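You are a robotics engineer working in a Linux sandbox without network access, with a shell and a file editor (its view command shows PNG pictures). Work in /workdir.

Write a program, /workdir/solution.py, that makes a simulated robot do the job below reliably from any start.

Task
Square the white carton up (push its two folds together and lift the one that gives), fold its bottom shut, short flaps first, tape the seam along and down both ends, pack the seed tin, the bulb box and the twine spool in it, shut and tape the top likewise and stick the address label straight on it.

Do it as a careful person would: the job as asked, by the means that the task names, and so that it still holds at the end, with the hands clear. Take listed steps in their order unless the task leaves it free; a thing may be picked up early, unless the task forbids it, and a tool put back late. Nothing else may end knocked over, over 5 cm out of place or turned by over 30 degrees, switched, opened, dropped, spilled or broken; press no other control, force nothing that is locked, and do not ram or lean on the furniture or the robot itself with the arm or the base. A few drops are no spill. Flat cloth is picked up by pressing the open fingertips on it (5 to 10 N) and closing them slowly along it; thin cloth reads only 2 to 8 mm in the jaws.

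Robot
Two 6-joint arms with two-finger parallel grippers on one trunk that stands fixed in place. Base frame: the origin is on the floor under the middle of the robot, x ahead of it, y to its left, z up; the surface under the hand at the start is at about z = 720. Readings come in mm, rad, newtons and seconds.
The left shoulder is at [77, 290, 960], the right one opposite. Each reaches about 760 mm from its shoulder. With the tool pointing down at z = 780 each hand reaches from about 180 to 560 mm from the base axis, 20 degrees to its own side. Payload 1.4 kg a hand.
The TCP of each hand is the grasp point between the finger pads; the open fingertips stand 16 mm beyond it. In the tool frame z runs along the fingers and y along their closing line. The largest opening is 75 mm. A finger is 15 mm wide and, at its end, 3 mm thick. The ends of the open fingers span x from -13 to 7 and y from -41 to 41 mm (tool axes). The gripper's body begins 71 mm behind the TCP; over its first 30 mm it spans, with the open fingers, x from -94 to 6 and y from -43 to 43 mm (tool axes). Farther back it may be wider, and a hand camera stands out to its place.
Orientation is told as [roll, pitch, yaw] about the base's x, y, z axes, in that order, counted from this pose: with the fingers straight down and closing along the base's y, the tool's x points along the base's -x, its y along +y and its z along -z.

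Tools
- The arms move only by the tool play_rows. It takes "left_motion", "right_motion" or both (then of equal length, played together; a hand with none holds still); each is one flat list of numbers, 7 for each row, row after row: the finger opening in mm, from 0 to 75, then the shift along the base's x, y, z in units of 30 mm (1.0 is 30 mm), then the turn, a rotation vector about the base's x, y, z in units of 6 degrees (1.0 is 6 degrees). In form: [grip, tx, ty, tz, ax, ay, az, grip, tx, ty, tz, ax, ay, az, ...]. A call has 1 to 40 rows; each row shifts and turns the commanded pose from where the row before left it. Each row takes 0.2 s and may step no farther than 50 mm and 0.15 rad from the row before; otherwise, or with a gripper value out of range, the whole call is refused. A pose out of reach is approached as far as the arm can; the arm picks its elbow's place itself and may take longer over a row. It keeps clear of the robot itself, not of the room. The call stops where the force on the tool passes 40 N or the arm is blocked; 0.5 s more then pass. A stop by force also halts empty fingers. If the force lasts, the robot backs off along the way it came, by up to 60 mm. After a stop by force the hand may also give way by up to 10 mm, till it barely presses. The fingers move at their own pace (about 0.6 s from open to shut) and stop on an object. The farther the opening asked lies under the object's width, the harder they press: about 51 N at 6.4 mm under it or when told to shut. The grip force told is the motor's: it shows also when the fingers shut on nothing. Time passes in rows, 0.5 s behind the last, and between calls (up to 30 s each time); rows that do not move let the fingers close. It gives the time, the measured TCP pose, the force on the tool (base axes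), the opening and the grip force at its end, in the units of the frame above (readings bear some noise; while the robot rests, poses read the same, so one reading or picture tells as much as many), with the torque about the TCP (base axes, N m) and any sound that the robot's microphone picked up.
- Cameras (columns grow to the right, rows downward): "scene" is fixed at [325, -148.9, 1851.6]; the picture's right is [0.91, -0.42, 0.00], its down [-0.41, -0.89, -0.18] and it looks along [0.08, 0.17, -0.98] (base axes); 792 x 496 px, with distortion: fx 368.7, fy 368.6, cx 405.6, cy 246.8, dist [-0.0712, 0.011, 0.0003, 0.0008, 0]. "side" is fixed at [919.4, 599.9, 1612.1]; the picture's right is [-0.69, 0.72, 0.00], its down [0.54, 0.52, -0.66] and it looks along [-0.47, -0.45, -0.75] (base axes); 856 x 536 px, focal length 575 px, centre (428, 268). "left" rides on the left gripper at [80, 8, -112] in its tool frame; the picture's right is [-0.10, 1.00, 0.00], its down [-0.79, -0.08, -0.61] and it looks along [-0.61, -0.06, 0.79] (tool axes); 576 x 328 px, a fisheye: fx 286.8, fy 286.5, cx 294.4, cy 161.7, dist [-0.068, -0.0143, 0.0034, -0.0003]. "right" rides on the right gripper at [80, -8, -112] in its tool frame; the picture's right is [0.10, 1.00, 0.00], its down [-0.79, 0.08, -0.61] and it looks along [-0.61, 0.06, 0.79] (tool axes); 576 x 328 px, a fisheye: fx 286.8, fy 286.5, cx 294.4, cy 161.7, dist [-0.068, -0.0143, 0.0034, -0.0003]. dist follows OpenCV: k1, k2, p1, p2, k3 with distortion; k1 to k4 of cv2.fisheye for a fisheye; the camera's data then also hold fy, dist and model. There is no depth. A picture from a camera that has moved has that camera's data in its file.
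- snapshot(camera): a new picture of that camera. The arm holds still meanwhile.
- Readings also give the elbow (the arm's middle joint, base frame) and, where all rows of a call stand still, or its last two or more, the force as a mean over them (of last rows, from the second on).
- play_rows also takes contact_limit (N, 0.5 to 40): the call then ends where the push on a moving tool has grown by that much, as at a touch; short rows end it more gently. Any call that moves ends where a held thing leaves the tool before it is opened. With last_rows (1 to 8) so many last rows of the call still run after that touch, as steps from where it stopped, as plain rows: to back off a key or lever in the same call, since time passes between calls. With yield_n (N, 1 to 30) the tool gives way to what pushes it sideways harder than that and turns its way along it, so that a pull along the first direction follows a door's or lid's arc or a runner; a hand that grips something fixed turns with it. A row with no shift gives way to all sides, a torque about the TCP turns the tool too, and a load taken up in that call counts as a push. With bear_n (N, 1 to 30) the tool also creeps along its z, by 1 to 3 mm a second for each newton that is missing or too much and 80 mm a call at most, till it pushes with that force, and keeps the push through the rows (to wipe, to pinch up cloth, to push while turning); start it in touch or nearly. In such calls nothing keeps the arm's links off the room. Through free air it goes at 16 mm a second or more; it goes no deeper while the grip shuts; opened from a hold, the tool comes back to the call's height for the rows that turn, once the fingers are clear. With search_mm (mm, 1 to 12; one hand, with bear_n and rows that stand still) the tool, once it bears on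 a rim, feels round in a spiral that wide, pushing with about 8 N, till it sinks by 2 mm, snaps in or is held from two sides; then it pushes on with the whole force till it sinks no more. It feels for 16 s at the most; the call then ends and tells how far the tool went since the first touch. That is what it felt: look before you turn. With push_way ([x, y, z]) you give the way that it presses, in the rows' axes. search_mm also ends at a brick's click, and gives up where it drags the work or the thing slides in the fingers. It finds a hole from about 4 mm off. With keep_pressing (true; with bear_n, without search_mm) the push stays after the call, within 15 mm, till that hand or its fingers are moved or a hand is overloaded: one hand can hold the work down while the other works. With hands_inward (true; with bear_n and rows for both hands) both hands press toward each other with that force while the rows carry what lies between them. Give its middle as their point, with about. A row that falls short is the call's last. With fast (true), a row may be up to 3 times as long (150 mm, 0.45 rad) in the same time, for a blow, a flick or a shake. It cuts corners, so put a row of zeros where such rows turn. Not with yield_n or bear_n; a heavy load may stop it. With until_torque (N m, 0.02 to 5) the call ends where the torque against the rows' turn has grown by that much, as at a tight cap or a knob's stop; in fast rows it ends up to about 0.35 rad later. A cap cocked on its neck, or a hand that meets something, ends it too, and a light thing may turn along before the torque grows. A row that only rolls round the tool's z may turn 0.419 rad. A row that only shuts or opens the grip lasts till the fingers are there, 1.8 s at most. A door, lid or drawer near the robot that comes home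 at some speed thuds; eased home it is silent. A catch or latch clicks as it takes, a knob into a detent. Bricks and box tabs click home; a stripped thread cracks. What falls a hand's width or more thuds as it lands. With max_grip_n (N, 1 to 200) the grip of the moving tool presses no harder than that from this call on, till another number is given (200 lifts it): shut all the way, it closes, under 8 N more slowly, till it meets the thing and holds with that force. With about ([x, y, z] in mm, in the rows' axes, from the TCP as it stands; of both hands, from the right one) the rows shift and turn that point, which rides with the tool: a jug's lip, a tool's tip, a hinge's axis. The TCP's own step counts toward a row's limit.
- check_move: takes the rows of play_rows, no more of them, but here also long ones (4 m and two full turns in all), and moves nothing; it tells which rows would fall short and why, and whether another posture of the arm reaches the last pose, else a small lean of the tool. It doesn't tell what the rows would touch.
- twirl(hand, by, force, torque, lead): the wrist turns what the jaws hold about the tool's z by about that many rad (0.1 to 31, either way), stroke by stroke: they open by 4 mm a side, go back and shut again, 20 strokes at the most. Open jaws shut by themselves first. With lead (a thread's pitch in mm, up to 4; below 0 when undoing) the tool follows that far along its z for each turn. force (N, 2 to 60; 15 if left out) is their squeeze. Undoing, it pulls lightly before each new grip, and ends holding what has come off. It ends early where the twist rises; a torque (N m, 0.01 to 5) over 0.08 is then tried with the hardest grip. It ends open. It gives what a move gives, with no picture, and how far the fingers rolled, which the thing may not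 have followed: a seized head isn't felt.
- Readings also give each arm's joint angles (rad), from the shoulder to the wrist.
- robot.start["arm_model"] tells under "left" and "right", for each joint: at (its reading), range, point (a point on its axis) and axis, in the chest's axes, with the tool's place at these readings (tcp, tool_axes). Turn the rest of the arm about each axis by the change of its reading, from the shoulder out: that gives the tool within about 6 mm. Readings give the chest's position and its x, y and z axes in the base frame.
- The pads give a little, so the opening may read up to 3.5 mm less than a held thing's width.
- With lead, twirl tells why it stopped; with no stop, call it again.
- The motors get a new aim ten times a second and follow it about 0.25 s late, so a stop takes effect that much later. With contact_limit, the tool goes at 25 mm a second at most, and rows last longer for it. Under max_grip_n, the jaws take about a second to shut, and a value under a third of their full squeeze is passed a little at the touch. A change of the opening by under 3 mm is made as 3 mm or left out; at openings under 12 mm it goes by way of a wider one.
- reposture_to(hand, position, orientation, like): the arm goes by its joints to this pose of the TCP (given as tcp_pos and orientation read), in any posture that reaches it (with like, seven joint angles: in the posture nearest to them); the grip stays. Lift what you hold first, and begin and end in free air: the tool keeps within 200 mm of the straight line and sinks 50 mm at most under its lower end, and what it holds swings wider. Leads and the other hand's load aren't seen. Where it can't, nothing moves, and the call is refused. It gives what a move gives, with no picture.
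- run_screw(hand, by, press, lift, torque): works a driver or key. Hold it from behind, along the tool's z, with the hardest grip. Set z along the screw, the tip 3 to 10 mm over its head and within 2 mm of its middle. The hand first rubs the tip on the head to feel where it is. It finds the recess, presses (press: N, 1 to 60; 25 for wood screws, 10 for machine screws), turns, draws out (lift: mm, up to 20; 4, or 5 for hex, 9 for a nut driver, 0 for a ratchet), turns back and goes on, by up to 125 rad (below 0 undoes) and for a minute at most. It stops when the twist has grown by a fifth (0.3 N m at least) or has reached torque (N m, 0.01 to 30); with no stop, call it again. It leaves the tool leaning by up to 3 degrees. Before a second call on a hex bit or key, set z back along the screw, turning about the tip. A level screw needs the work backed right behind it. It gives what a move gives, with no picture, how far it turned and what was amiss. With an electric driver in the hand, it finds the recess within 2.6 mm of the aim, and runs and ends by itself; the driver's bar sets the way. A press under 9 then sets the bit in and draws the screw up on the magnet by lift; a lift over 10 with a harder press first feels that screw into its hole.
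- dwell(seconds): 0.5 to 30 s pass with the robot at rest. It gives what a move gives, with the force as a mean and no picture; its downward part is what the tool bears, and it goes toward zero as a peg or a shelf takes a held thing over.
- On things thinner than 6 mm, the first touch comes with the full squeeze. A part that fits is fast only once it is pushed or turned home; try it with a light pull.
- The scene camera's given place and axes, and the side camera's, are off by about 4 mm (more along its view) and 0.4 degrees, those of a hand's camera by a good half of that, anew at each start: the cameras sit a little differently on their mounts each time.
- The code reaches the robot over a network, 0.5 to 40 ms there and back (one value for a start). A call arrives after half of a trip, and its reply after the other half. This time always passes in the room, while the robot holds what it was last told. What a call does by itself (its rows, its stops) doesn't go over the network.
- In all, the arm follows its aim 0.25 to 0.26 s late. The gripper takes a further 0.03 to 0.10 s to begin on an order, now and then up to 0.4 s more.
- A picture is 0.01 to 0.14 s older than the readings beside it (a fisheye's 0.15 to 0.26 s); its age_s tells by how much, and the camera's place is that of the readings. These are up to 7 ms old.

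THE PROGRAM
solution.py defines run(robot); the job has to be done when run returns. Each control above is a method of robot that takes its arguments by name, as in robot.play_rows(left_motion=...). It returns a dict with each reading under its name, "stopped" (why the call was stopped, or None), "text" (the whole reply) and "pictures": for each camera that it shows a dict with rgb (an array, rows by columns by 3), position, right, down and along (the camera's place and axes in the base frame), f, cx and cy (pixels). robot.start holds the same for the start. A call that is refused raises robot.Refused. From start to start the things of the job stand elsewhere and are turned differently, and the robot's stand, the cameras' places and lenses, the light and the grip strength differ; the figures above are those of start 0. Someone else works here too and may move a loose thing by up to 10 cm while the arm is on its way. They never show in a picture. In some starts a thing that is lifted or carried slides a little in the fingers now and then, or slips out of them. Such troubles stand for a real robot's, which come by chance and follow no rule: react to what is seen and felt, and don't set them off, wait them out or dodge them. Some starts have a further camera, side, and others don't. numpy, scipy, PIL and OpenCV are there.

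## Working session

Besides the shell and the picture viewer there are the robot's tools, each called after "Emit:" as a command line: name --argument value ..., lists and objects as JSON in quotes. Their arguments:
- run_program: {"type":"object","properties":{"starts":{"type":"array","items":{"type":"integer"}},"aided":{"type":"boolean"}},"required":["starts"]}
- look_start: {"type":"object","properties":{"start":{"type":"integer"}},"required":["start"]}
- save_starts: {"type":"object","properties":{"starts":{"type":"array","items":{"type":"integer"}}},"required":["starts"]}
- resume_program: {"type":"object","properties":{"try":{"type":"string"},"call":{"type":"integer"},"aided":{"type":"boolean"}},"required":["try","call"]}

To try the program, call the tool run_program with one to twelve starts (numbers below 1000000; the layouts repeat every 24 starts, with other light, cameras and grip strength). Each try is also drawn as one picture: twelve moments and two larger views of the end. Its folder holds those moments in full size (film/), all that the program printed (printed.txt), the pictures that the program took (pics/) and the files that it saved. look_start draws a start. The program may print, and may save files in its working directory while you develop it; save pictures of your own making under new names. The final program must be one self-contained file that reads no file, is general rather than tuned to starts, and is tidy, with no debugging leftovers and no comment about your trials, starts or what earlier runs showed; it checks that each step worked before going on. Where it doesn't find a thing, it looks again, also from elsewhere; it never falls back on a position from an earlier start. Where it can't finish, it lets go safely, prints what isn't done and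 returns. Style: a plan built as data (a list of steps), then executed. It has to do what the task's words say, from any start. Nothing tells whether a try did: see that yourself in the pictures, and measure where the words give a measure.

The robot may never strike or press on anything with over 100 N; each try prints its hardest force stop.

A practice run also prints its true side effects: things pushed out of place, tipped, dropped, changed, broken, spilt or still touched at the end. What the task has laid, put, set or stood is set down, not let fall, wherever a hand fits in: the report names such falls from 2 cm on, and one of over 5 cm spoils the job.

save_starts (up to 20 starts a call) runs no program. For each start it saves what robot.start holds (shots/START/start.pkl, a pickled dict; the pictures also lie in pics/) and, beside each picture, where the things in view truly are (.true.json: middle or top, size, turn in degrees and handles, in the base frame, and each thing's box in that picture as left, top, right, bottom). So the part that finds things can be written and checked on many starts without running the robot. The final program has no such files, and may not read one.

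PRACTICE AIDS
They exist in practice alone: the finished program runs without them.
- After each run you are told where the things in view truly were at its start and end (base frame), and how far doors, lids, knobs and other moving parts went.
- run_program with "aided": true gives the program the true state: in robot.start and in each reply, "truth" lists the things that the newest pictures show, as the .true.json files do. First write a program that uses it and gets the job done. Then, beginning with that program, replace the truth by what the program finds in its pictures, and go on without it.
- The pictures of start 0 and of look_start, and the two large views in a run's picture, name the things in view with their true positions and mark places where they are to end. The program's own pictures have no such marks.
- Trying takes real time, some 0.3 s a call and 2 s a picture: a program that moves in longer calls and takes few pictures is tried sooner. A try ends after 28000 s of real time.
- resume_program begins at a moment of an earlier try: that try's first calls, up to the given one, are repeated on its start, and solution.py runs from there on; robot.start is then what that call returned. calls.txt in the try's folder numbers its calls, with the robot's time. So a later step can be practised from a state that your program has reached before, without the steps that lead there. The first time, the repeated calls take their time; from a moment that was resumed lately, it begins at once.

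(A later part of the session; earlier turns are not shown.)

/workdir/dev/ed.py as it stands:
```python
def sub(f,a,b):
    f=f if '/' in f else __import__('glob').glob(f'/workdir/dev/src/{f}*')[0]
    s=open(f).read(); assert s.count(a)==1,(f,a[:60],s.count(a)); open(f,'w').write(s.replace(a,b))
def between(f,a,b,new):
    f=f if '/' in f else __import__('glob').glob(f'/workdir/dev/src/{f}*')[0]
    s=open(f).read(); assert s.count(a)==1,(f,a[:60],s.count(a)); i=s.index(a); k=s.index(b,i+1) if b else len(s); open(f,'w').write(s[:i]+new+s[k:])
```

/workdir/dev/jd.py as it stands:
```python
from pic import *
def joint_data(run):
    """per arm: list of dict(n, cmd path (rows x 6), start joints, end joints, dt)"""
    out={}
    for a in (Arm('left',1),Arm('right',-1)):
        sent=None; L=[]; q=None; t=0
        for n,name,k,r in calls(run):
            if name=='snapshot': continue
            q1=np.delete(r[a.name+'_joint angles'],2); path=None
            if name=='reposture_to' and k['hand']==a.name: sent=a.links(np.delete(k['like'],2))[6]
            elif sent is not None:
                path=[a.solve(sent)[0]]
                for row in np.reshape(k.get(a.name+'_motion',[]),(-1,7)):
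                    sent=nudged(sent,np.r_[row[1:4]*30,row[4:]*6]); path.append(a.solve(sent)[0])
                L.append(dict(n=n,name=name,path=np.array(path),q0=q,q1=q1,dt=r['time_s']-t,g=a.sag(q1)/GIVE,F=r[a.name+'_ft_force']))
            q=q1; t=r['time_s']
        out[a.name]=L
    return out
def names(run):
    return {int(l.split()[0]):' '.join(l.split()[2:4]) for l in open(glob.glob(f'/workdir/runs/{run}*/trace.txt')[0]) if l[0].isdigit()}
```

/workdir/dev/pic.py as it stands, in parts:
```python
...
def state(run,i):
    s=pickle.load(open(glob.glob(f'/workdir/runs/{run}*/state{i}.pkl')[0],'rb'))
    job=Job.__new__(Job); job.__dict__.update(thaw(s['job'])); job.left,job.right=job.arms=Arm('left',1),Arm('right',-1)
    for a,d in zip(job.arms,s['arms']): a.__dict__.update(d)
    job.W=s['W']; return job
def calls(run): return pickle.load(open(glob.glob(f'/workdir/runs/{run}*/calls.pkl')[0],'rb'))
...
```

View /workdir/v/a.png

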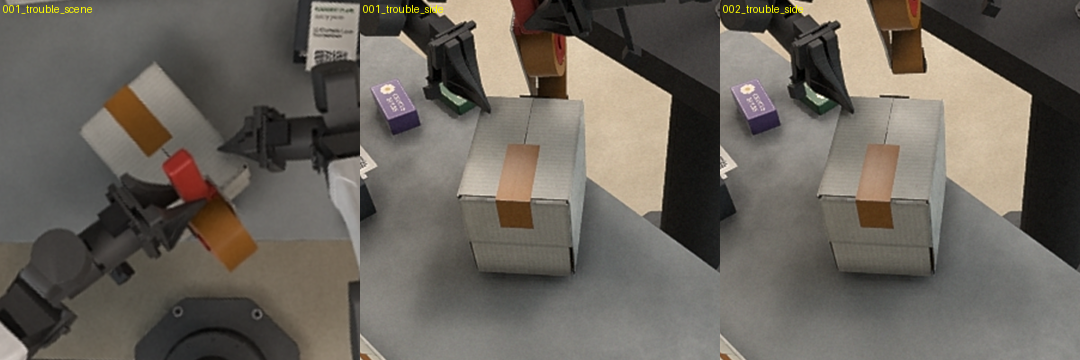

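```bash
cd /workdir/dev; python3 - <<'EOF'
from ed import *
sub('/workdir/dev/jd.py','def joint_data(run):','def joint_data(run,first=None):')
sub('/workdir/dev/jd.py','sent=None; L=[]','sent=first and getattr(state(run,first),a.name).sent; L=[]')
EOF
cat > t3.py <<'EOF'
from jd import *
D=joint_data('082',10); N=names('082')
for d in D['left']:
    if d['n'] in(329,330,331,332,333,335,336,366,367,368):
        print(d['n'],len(d['path'])-1,round(d['dt'],1),'q0',np.degrees(d['q0']),'q',np.degrees(d['q1']),d['F'])
        print(np.degrees(d['path'][[-1] if d['n'] not in(331,367,336) else slice(0,9)]).round(1))
for c in calls('082'):
    if c[0] in(331,367): print(c[3]['left_ft_torque'],c[3]['left_tcp_pos'],c[3]['left_elbow'])
EOF
python3 t3.py | ./sq
```

```text
329 16 6.8 q0 [-1.1 37 59.4 -6.3 37.4 32.8] q [42.4 -4 111.7 -17.7 79.4 22.2] [4.6, -4.7, -2.9]
[[42.4 -7.3 111 -25.5 80.8 24.7]]
330 14 3.3 q0 [42.4 -4 111.7 -17.7 79.4 22.2] q [42.4 3 130.9 -44.6 80.8 15.7] [-9.8, 0.7, -3.3]
[[40 2.9 127.3 -51.9 84.4 11.2]]
331 7 2.5 q0 [42.4 3 130.9 -44.6 80.8 15.7] q [42.5 -1 124.5 -30.2 80.4 16] [-0.8, -0.7, -1.9]
[[40 2.9 127.3 -51.9 84.4 11.2]
 [40 0 127.3 -49.6 84.4 11.2]
 [40 -0.8 126.3 -46.3 84.3 11.2]
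 [40 -1.7 125.2 -44.4 84.3 11.2]
 [40 -2.5 124.1 -42.5 84.4 11.3]
 [40 -3.2 122.9 -40.7 84.4 11.3]
 [40 -3.8 121.7 -38.9 84.4 11.3]
 [40 -4.4 120.5 -38.3 84.5 11.3]]
335 4 1.5 q0 [42.6 -1 124.7 -27.3 80.3 15.9] q [42.9 -1 124.8 -26.6 80.2 15.9] [1.7, -1.4, -2.8]
[[42.7 -2.4 124.6 -30.7 79 16.3]]
336 7 2.4 q0 [42.9 -1 124.8 -26.6 80.2 15.9] q [42.6 -4.1 111.7 -8 80 15.6] [0.0, 0.8, -2.1]
[[42.7 -2.4 124.6 -30.7 79 16.3]
 [42.7 -3.8 121.7 -30.7 79 16.2]
 [42.7 -4.7 119.8 -25.8 79 16.2]
 [42.7 -5.5 117.7 -23 79 16.2]
 [42.7 -6.1 115.6 -20.3 79 16.2]
 [42.7 -6.6 113.3 -17.6 79 16.2]
 [42.7 -7 111 -14.9 79.1 16.2]
 [42.7 -7.3 108.5 -14.2 79.1 16.2]]
366 40 12.9 q0 [-37 57.1 56.3 59.8 84.4 104.7] q [46.5 -3.9 112.8 -20.5 78.8 24.5] [-3.6, 4.6, -5.9]
[[46.5 -3.5 109.6 -28.2 80.2 24.9]]
367 4 1.8 q0 [46.5 -3.9 112.8 -20.5 78.8 24.5] q [42.3 -3.7 110.8 -14.4 80.1 22.5] [-0.7, 0.5, -2.4]
[[46.5 -3.5 109.6 -28.2 80.2 24.9]
 [45.2 -2.4 108.7 -28.7 80.9 24.8]
 [45.2 -5.2 108.7 -25.2 80.9 24.8]
 [43.7 -6.3 108.3 -22.5 80.9 23.7]
 [42.1 -7.4 108 -22 80.9 23.3]]
[-0.08, -0.14, -0.01] [391.2, -57.6, 1082.6] [70.9, 289.9, 1224.2]
[0.01, -0.14, -0.01] [389.8, -61.7, 1157.0] [62.0, 298.0, 1222.9]
```

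```bash
cd /workdir && wc -l dev/src/*
```

```text
   97 dev/src/00_head.py
   60 dev/src/10_camera.py
   97 dev/src/15_shapes.py
  372 dev/src/20_arm.py
  126 dev/src/30_flat.py
  111 dev/src/35_things.py
  136 dev/src/40_carton.py
   91 dev/src/50_job.py
  750 dev/src/55_steps.py
 1840 total
```

```bash
cd /workdir && cat dev/src/00_head* dev/src/20_arm*
```

```text
"""Set up a flat carton, pack it, tape it shut and label it, with two soft-jointed arms.

Lengths are in mm and angles in degrees (joint angles in rad). A pose is a 4 x 4 matrix.
"""
import re
from collections import namedtuple
from contextlib import suppress
from functools import lru_cache
from itertools import product

import cv2
import numpy as np
from scipy import ndimage
from scipy.optimize import least_squares
from scipy.spatial.distance import cdist
from scipy.spatial.transform import Rotation

TABLE = 720.0
X, Y, Z = np.eye(3)
inverse = np.linalg.inv
norm = np.linalg.norm


class Failed(Exception):
    """A step did not work."""


# ---------------------------------------------------------------- geometry

def unit(vector):
    vector = np.asarray(vector, float)
    return vector / (norm(vector, axis=-1, keepdims=True) + 1e-12)


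def wrap(angle, period=360.0):
    return (angle + period / 2) % period - period / 2


def sin(angle):
    return np.sin(np.radians(angle))


def cos(angle):
    return np.cos(np.radians(angle))


def bearing(vector):
    return np.degrees(np.arctan2(vector[1], vector[0]))


def shift(x=0.0, y=0.0, z=0.0):
    pose = np.eye(4)
    pose[:3, 3] = x, y, z
    return pose


def rx(angle):
    c, s = cos(angle), sin(angle)
    return np.array([[1, 0, 0, 0], [0, c, -s, 0], [0, s, c, 0], [0, 0, 0, 1.0]])


def ry(angle):
    c, s = cos(angle), sin(angle)
    return np.array([[c, 0, s, 0], [0, 1, 0, 0], [-s, 0, c, 0], [0, 0, 0, 1.0]])


def rz(angle):
    c, s = cos(angle), sin(angle)
    return np.array([[c, -s, 0, 0], [s, c, 0, 0], [0, 0, 1, 0], [0, 0, 0, 1.0]])


def twist(six):
    """The pose made of a shift and a rotation vector."""
    pose = shift(*six[:3])
    pose[:3, :3] = cv2.Rodrigues(np.radians(np.asarray(six[3:], float)))[0]
    return pose


def nudged(pose, six):
    """The pose shifted, and turned about its own origin, in the base's axes."""
    result = shift(*(pose[:3, 3] + six[:3]))
    result[:3, :3] = twist(six)[:3, :3] @ pose[:3, :3]
    return result


def difference(start, end):
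    """The six numbers that nudge one pose onto the other."""
    turn = Rotation.from_matrix(end[:3, :3] @ start[:3, :3].T).as_rotvec(degrees=True)
    return np.r_[end[:3, 3] - start[:3, 3], turn]


def carry(pose, points):
    return np.asarray(points, float) @ pose[:3, :3].T + pose[:3, 3]


def on_table(x, y, yaw):
    return shift(x, y, TABLE) @ rz(yaw)
# ---------------------------------------------------------------- arms

JOINT_LOW = np.array([-2.583, -1.536, 0.035, -1.536, 0.035, -2.059])
JOINT_HIGH = np.array([3.019, 2.059, 3.054, 1.536, 3.107, 2.059])
UPPER_ARM, FOREARM, ELBOW_KINK = 264.0, np.hypot(245, 60), np.arctan2(60, 245)
FLANGE = shift(166.3, 0, -44) @ ry(90)
STIFFNESS = np.array([80.0, 80, 80, 10, 10, 10])          # of the motors, N m / rad
GIVE = np.radians([0.07, 0.07, 0.08, 0.55, 0.55, 0.55])   # behind the motors, rad / N m
BACKLASH = np.radians([0.15, 0, 0, 0, 0.1, 0.12])
FRICTION = np.radians([0.35, 0.35, 0.35, 0.85, 0.85, 0.7])  # how far each joint stays behind its command
GEARING = np.radians([0.14, 0.135, 0.16, 0.4, 0.4, 0.4])  # how much farther for each N m that it bears
DROOP = np.radians([0.1, 0.2, 0.2, 0.05, 0.1, 0.05])
LEAD = np.array([0, 0, 0, 0.7, 0.4, 0.4])                 # rows by which the wrist trails the other joints
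FINGERTIP = 16.0
PARKED = np.array([-1.0, -0.25, 1.95, 0.95, 1.57, 0.0])


def tool(tip, heading=0.0, tilt=0.0, roll=0.0):
    """The hand with its fingertips at a point, tilted from upright to point toward a heading."""
    return shift(*tip) @ rz(heading) @ ry(-tilt) @ rz(roll) @ ry(180) @ shift(z=-FINGERTIP)


# What an arm does in one leg: where to (a pose or joint angles), the finger opening, the push at the end.
Order = namedtuple("Order", "to grip push", defaults=(None, None, (0, 0, 0)))
Row = namedtuple("Row", "numbers pose")


class Arm:
    """One arm: its kinematics, its errors as calibrated, and what it was last told."""

    def __init__(self, name, side):
        self.name, self.side = name, side
        self.base = np.array([60, 300 * side, 960.0])
        self.mount = shift(79.55, 7.75 * side, -112) @ rz(5.6 * side) @ ry(-37.8) @ rz(90)
        self.errors = np.zeros(15)      # joint zeros, the base's place, the camera's mount
        self.friction = FRICTION
        self.trim = np.zeros((2, 6))    # friction and bias beyond the usual, at the present place
        self.unload()
        self.push = np.zeros(3)
        self.grip = 75.0
        self.way = np.zeros(6)          # the direction in which each joint last moved
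        self.aim = self.sent = self.joints = self.width = self.force = None

    def unload(self):
        self.load = (0.0, np.zeros(3))  # weight in N and its place in the tool frame
        self.held = np.zeros((0, 4))    # the shape of what the hand holds
        self.taken = None               # its name, the place it came from, and the grasp
        self.point = Z * FINGERTIP      # where pushes act, in the tool frame

    def links(self, q):
        """The frames of the six joints and of the tool."""
        a, s = np.degrees(q), self.side
        frames = [shift(*self.base) @ rz(-s * a[0])]
        for step in (shift(20) @ ry(a[1]), shift(z=UPPER_ARM) @ ry(a[2] - 90), shift(245, 0, 60) @ ry(a[3]),
                     shift(74) @ rz(s * (a[4] - 90)), rx(-s * a[5]), FLANGE):
            frames.append(frames[-1] @ step)
        return frames

    def solve(self, pose):
        """Nominal joint angles for a pose, and their margin to the limits (negative: out of reach)."""
        wrist = carry(pose, [-44, 0, -166.3]) - self.base
        yaw = bearing(wrist)
        fingers = (rz(-yaw) @ pose)[:3, 2]
        pitch = np.radians(wrap(bearing([fingers[0], -fingers[2]]) - 60) + 60)
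        swing = np.arcsin(np.clip(fingers[1], -1, 1))
        out, up = norm(wrist[:2]) - 20 - 74 * np.cos(pitch), wrist[2] + 74 * np.sin(pitch)
        bend = (out ** 2 + up ** 2 - UPPER_ARM ** 2 - FOREARM ** 2) / (2 * UPPER_ARM * FOREARM)
        elbow = np.arccos(np.clip(bend, -1, 0.995))
        shoulder = np.arctan2(out, up) - np.arctan2(FOREARM * np.sin(elbow), UPPER_ARM + FOREARM * np.cos(elbow))
        rest = (rz(yaw) @ ry(np.degrees(pitch)) @ rz(np.degrees(swing))).T @ pose @ ry(-90)
        q = np.array([-self.side * np.radians(yaw), shoulder, elbow + ELBOW_KINK,
                      pitch + np.pi / 2 - shoulder - elbow - ELBOW_KINK, np.pi / 2 + self.side * swing,
                      -self.side * np.arctan2(rest[2, 1], rest[1, 1])])
        return q, min((q - JOINT_LOW).min(), (JOINT_HIGH - q).min(), 2 * (0.98 - bend))

    def jacobian(self, frames, point):
        """How a point of the tool moves with each joint, in m / rad."""
        axes = np.array([-self.side * frames[0][:3, 2], frames[1][:3, 1], frames[2][:3, 1], frames[3][:3, 1],
                         self.side * frames[4][:3, 2], -self.side * frames[5][:3, 0]])
        return np.cross(axes, point - np.array([frame[:3, 3] for frame in frames[:6]])) / 1000

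    def load_torque(self, frames):
        return -self.load[0] * self.jacobian(frames, carry(frames[6], self.load[1]))[:, 2]

    def sag(self, q):
        """How far gravity bends each joint beyond its motor's reading."""
        frames = self.links(q)
        torque = self.load_torque(frames)
        for weight, link, place in ((12, 2, (0, 0, 0)), (6, 3, (0, 0, 0)), (5, 4, (0, 0, 0)), (7, 6, (-40, 0, -105))):
            torque[:link] -= weight * self.jacobian(frames, carry(frames[link], place))[:link, 2]
        return torque * GIVE

    def true_pose(self, bent, errors=None):
        errors = self.errors if errors is None else errors
        return shift(*errors[6:9]) @ self.links(bent + np.radians(errors[:6]))[6]

    def camera_pose(self, bent, errors=None):
        errors = self.errors if errors is None else errors
        return self.true_pose(bent, errors) @ nudged(self.mount, errors[9:15])

    def joints_for(self, pose):
        """The motor angles that truly bring the tool to a pose, and their margin."""
        q, margin = self.solve(shift(*-self.errors[6:9]) @ pose)
        q = q - np.radians(self.errors[:6]) - self.sag(q)
        return q, min(margin + 0.1, (q - JOINT_LOW).min(), (JOINT_HIGH - q).min(), q[2] - ELBOW_KINK - 0.2)

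    def shape(self, q, opening):
        """The forearm, the wrist and the hand as balls."""
        frames = [shift(*self.errors[6:9]) @ frame for frame in self.links(q + np.radians(self.errors[:6]))]
        return np.vstack([moved(frames[2], beads((0, 0, 0, 50), (0, 0, 0, 50), 1)),
                          moved(frames[2], beads((40, 0, 55, 38), (245, 0, 60, 38), 6)),
                          moved(frames[4], beads((0, 0, 0, 35), (0, 0, 60, 33), 2)),
                          moved(self.true_pose(q + self.sag(q)), np.vstack([hand_shape(opening), self.held]))])

    @property
    def bent(self):
        return self.joints + self.sag(self.joints) - BACKLASH * self.way

    @property
    def pose(self):
        """Where the tool is."""
        return self.true_pose(self.bent)

    @property
    def goal(self):
        """Where the tool was last sent."""
        return self.true_pose(self.aim + self.sag(self.aim))

    @property
    def parked(self):
        return norm(self.aim - PARKED) < 0.01

    @property
    def tip(self):
        return carry(self.pose, self.point)

    @property
    def lag(self):
        """How far the fingertips are held back from their goal."""
        return carry(self.goal, self.point) - self.tip

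    def view(self, target, heading, tilt, roll, distance):
        """The pose from which the hand's camera sees a point just ahead of the fingers."""
        hand = tool((0, 0, 0), heading, tilt, roll)
        eye = target - hand[:3, :3] @ unit([-0.42, 0, 0.9]) * distance
        return shift(*(eye - (hand @ self.mount)[:3, 3])) @ hand

    def ease(self, poses, opening, blocks):
        """How easily the arm takes some poses: the least of its room in mm and its joints' margin in 0.01 rad."""
        joints, margins = zip(*map(self.joints_for, poses))
        if min(margins) < 0:
            return 100 * min(margins) - 10
        return min(100 * min(margins), *(gap(self.shape(q, opening), blocks) for q in joints))

    def choose(self, options, poses, opening, blocks, enough=14):
        """The first option whose poses come easily enough, or else the easiest."""
        best = (-np.inf, None)
        for option in options:
            best = max(best, (self.ease(poses(option), opening, blocks), option), key=lambda pair: pair[0])
            if best[0] >= enough:
                break
        if best[0] < -18:
            raise Failed(f"the {self.name} hand has no reach or no room")
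        return best[1]

    def route(self, end, opening, blocks, other):
        """Eleven sets of joint angles that lead to others, clear of blocks and the other arm."""
        chance = np.random.default_rng(0)

        def room(q):
            balls = self.shape(q, opening)
            return min(gap(balls, blocks), apart(balls, other) - 10, norm(balls[7, :2] - self.base[:2]) - 70)

        def escape(q):
            """Short steps from a tight place into the open."""
            way = [q]
            for _ in range(4):
                if room(q) < 38:
                    steps = q + unit(chance.normal(size=(40, 6))) * [0.08, 0.08, 0.08, 0.12, 0.12, 0.1]
                    q = max([q, *steps.clip(JOINT_LOW + 0.03, JOINT_HIGH - 0.03)],
                            key=lambda step: room(step) + room((way[-1] + step) / 2))
                way.append(q)
            return way
        out, back = escape(self.aim), escape(end)
        wanted, best = min(36, room(out[-1]), room(back[-1])) - 4, (-np.inf, None)
        for spread in np.linspace(0, 0.7, 200):
            via = chance.normal(size=6) * [0.7, 0.7, 0.7, 0.7, 0.7, 1] - [0, 0.8, 0.2, 0, 0, 0]
            via = np.clip((out[-1] + back[-1]) / 2 + spread * via, JOINT_LOW + [0.2, 0.2, 0.6, 0.1, 0.2, 0.1], JOINT_HIGH - 0.15)
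            least = wanted
            for part, q in product(np.linspace(0.07, 1, 12), (out[-1], back[-1])):
                least = min(least, room(q + (via - q) * part))
                if least <= best[0]:
                    break
            else:
                best = least, via
                if least == wanted:
                    break
        if best[0] < min(8, wanted - 8):
            raise Failed(f"the {self.name} arm finds no free way")
        return np.array([*out, best[1], *back[::-1]])

    def leg(self, start, target, count):
        """Joint angles along a straight leg to a pose, or to other joint angles."""
        parts = np.arange(1, count + 1) / count
        if target.ndim == 1:
            return [start + (target - start) * part for part in parts]
        origin = self.true_pose(start + self.sag(start))
        whole = difference(origin, target)
        path = [self.joints_for(nudged(origin, whole * part)) for part in parts]
        if min(margin for _, margin in path) < -0.12:
            raise Failed(f"the {self.name} hand cannot reach {target[:3, 3].round()}")
        return [q for q, _ in path]

    def command(self, q, way, push):
        """The pose to ask for so that the joints, against friction and load, come to q and give a push."""
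        frames = self.links(q)
        torque = self.jacobian(frames, carry(frames[6], self.point)) @ push
        friction = self.friction + self.trim[0] + GEARING * abs(torque - self.sag(q) / GIVE)
        q = q + friction * way + self.trim[1] - DROOP + (torque - self.load_torque(frames)) / STIFFNESS
        return self.links(np.clip(q, JOINT_LOW + 0.01, JOINT_HIGH - 0.01))[6]

    def follow(self, order, count):
        """Commands for one leg; the first only takes up the friction."""
        path = np.array([self.aim] + self.leg(self.aim, self.aim if order.to is None else order.to, count))
        pushes = np.linspace(self.push, self.push if order.to is None else order.push, count + 1)
        steps = np.diff(path, axis=0)
        commands = []
        for q, came, goes, push in zip(path, [steps[0], *steps], [0, *steps[1:], 0], pushes):
            self.way = np.clip(self.way + came / np.radians(0.15), -1, 1)
            commands.append(self.command(q + LEAD * goes, self.way, push))
        self.aim, self.push = path[-1], pushes[-1]
        self.grip = self.grip if order.grip is None else float(order.grip)
        return commands

    def learn(self):
        """Trim the commands by what the joints lack of their aim, and set out for the rest."""
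        lack = np.clip(self.aim - self.joints, -0.015, 0.015)
        lack *= abs(lack) > 0.0015
        self.trim = np.clip(self.trim + [lack * self.way / 2, lack * abs(self.way) / 2], -0.012, 0.012)
        self.way = np.where(lack, np.sign(lack), self.way)

    def duration(self, order, speed):
        """The rows that a leg needs."""
        rows = 0 if order.grip is None else abs(order.grip - self.grip) / 25
        if order.to is not None:
            whole = difference(self.goal, order.to if order.to.ndim == 2 else self.true_pose(order.to))
            rows = max(rows, max(norm(whole[:3]), 3 * norm(whole[3:])) / (0.2 * speed))
        return int(np.ceil(rows))


class Rig:
    """Both arms and the cameras."""

    def __init__(self, robot):
        self.robot = robot
        self.heard = ""
        self.left, self.right = self.arms = Arm("left", 1), Arm("right", -1)
        self.read(robot.start)
        for arm in self.arms:
            arm.aim, arm.sent = arm.joints, arm.links(arm.joints)[6]

    def read(self, reply):
        for arm in self.arms:
            arm.joints = np.delete(reply[arm.name + "_joint angles"], 2)
            arm.width = reply[arm.name + "_width"]
            arm.force = np.array(reply[arm.name + "_ft_force"])
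        self.heard += reply.get("heard") or ""
        return reply

    def wait(self, seconds=0.5):
        self.read(self.robot.dwell(seconds=seconds))

    def send(self, arm, q):
        """Command joint angles by an absolute order, so that the arm's command is known."""
        pose = arm.links(q)[6]
        angles = Rotation.from_matrix((pose @ ry(180))[:3, :3]).as_euler("xyz")
        with suppress(self.robot.Refused):
            self.read(self.robot.reposture_to(hand=arm.name, position=pose[:3, 3].tolist(), orientation=angles.tolist(),
                                              like=np.insert(q, 2, 0).tolist()))
        arm.sent = pose

    def anchor(self, arm, q):
        self.send(arm, q)
        arm.aim, arm.way, arm.push = q, np.zeros(6), np.zeros(3)

    def move(self, *legs, speed=150.0, **options):
        """Play legs one after another.

        A leg maps arms to an Order or just its target, and may set its own "speed" in mm/s or least "rows".
        """
        moving = [arm for arm in self.arms if any(arm in leg for leg in legs)]
        rows = [row for leg in legs for row in self.rows(moving, leg, leg.get("speed", speed))]
        hitches = 0
        while rows:
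            motions = {arm.name + "_motion": [v for row in rows[:40] for v in row[arm].numbers] for arm in moving}
            reply = self.read(self.robot.play_rows(**motions, **options))
            last = re.search(r"(?:out of reach|stopped in).*?row (\d+)", reply["text"])
            played = min(int(last[1]) if last else 40, len(rows))
            hitches += bool(last)
            if reply["stopped"] or hitches > 3:
                for arm in moving:
                    self.anchor(arm, arm.joints)
                    arm.grip = rows[played - 1][arm].numbers[0]
                raise Failed(reply["stopped"] or "a pose is out of reach")
            for arm in moving if last else ():
                self.send(arm, arm.solve(rows[played - 1][arm].pose)[0])
                arm.sent = rows[-1][arm].pose
            rows = rows[played:]

    def travel(self, orders, blocks, speed=240.0):
        """Take hands through free air by their joints, together where they keep apart."""
        ways = {arm: np.tile(arm.aim, (11, 1)) for arm in self.arms}
        for arm, order in orders.items():
            other, arm.trim = self.arms[arm is self.left], np.zeros((2, 6))
            end = order.to if order.to.ndim == 1 else arm.joints_for(order.to)[0]
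            ways[arm] = arm.route(end.clip(JOINT_LOW + 0.03, JOINT_HIGH - 0.03), max(arm.grip, order.grip or 0), blocks,
                                  other.shape(ways[other][-1], other.grip))
        sweeps = [[arm.shape(q, 75) for q in np.linspace(way[:-1], way[1:], 5, axis=1).reshape(-1, 6)]
                  for arm, way in ways.items()]
        distances = [apart(*pair) for pair in zip(*sweeps)]
        together = min(distances) >= min(40, distances[0], distances[-1]) - 2
        for group in [orders] if together else [[arm] for arm in orders]:
            self.move(*({arm: Order(ways[arm][i], orders[arm].grip if i > 4 else None) for arm in group}
                        for i in range(1, 11) if i == 5 or any((ways[arm][i] != ways[arm][i - 1]).any() for arm in group)),
                      speed=speed)

    def shut(self, force, *arms):
        self.move({**{arm: Order(grip=0) for arm in arms}, "rows": 6}, max_grip_n=force)

    @staticmethod
    def rows(moving, leg, speed):
        """The rows of one leg, with the arms' aims brought up to date."""
        orders = [leg.get(arm, Order()) for arm in moving]
        orders = [order if isinstance(order, Order) else Order(order) for order in orders]
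        count = max(leg.get("rows", 1), *(arm.duration(order, speed) for arm, order in zip(moving, orders)))
        rows = []
        for index, poses in enumerate(zip(*(arm.follow(order, count) for arm, order in zip(moving, orders)))):
            steps = np.array([difference(arm.sent, pose) for arm, pose in zip(moving, poses)])
            size = max(norm(steps[:, :3], axis=1).max() / 49, norm(steps[:, 3:], axis=1).max() / 8.5)
            if index or size > 0.15:
                parts = int(size) + 1
                for _ in range(parts):
                    rows.append({})
                    for arm, step in zip(moving, steps / parts):
                        arm.sent = nudged(arm.sent, step)
                        rows[-1][arm] = Row(np.r_[arm.grip, step[:3] / 30, step[3:] / 6].tolist(), arm.sent)
        return rows

    def settle(self, *arms, within=1.2):
        """Bring hands that hang in free air closer to their goals."""
        for _ in range(4):
            self.wait()
            off = [arm for arm in arms if norm(arm.lag) > within]
            if not off:
                return
            for arm in off:
                arm.learn()
            self.move({arm: Order() for arm in off})

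    def touch(self, arm, pose, force):
        """Land the fingertips gently, then press; tell how much higher than planned they rest."""
        self.move({arm: shift(z=15) @ pose}, {arm: shift(z=-2) @ pose, "speed": 25}, {arm: Order(pose, push=-force * Z), "rows": 3})
        return -arm.lag[2]

    def scene(self):
        return Picture(self.robot.snapshot(camera="scene")["pictures"]["scene"])

    def glance(self, *arms):
        """Pictures from hand cameras, once the arms have come to rest."""
        self.wait()
        return [Picture(self.robot.snapshot(camera=arm.name)["pictures"][arm.name], arm.camera_pose(arm.bent))
                for arm in arms]
```

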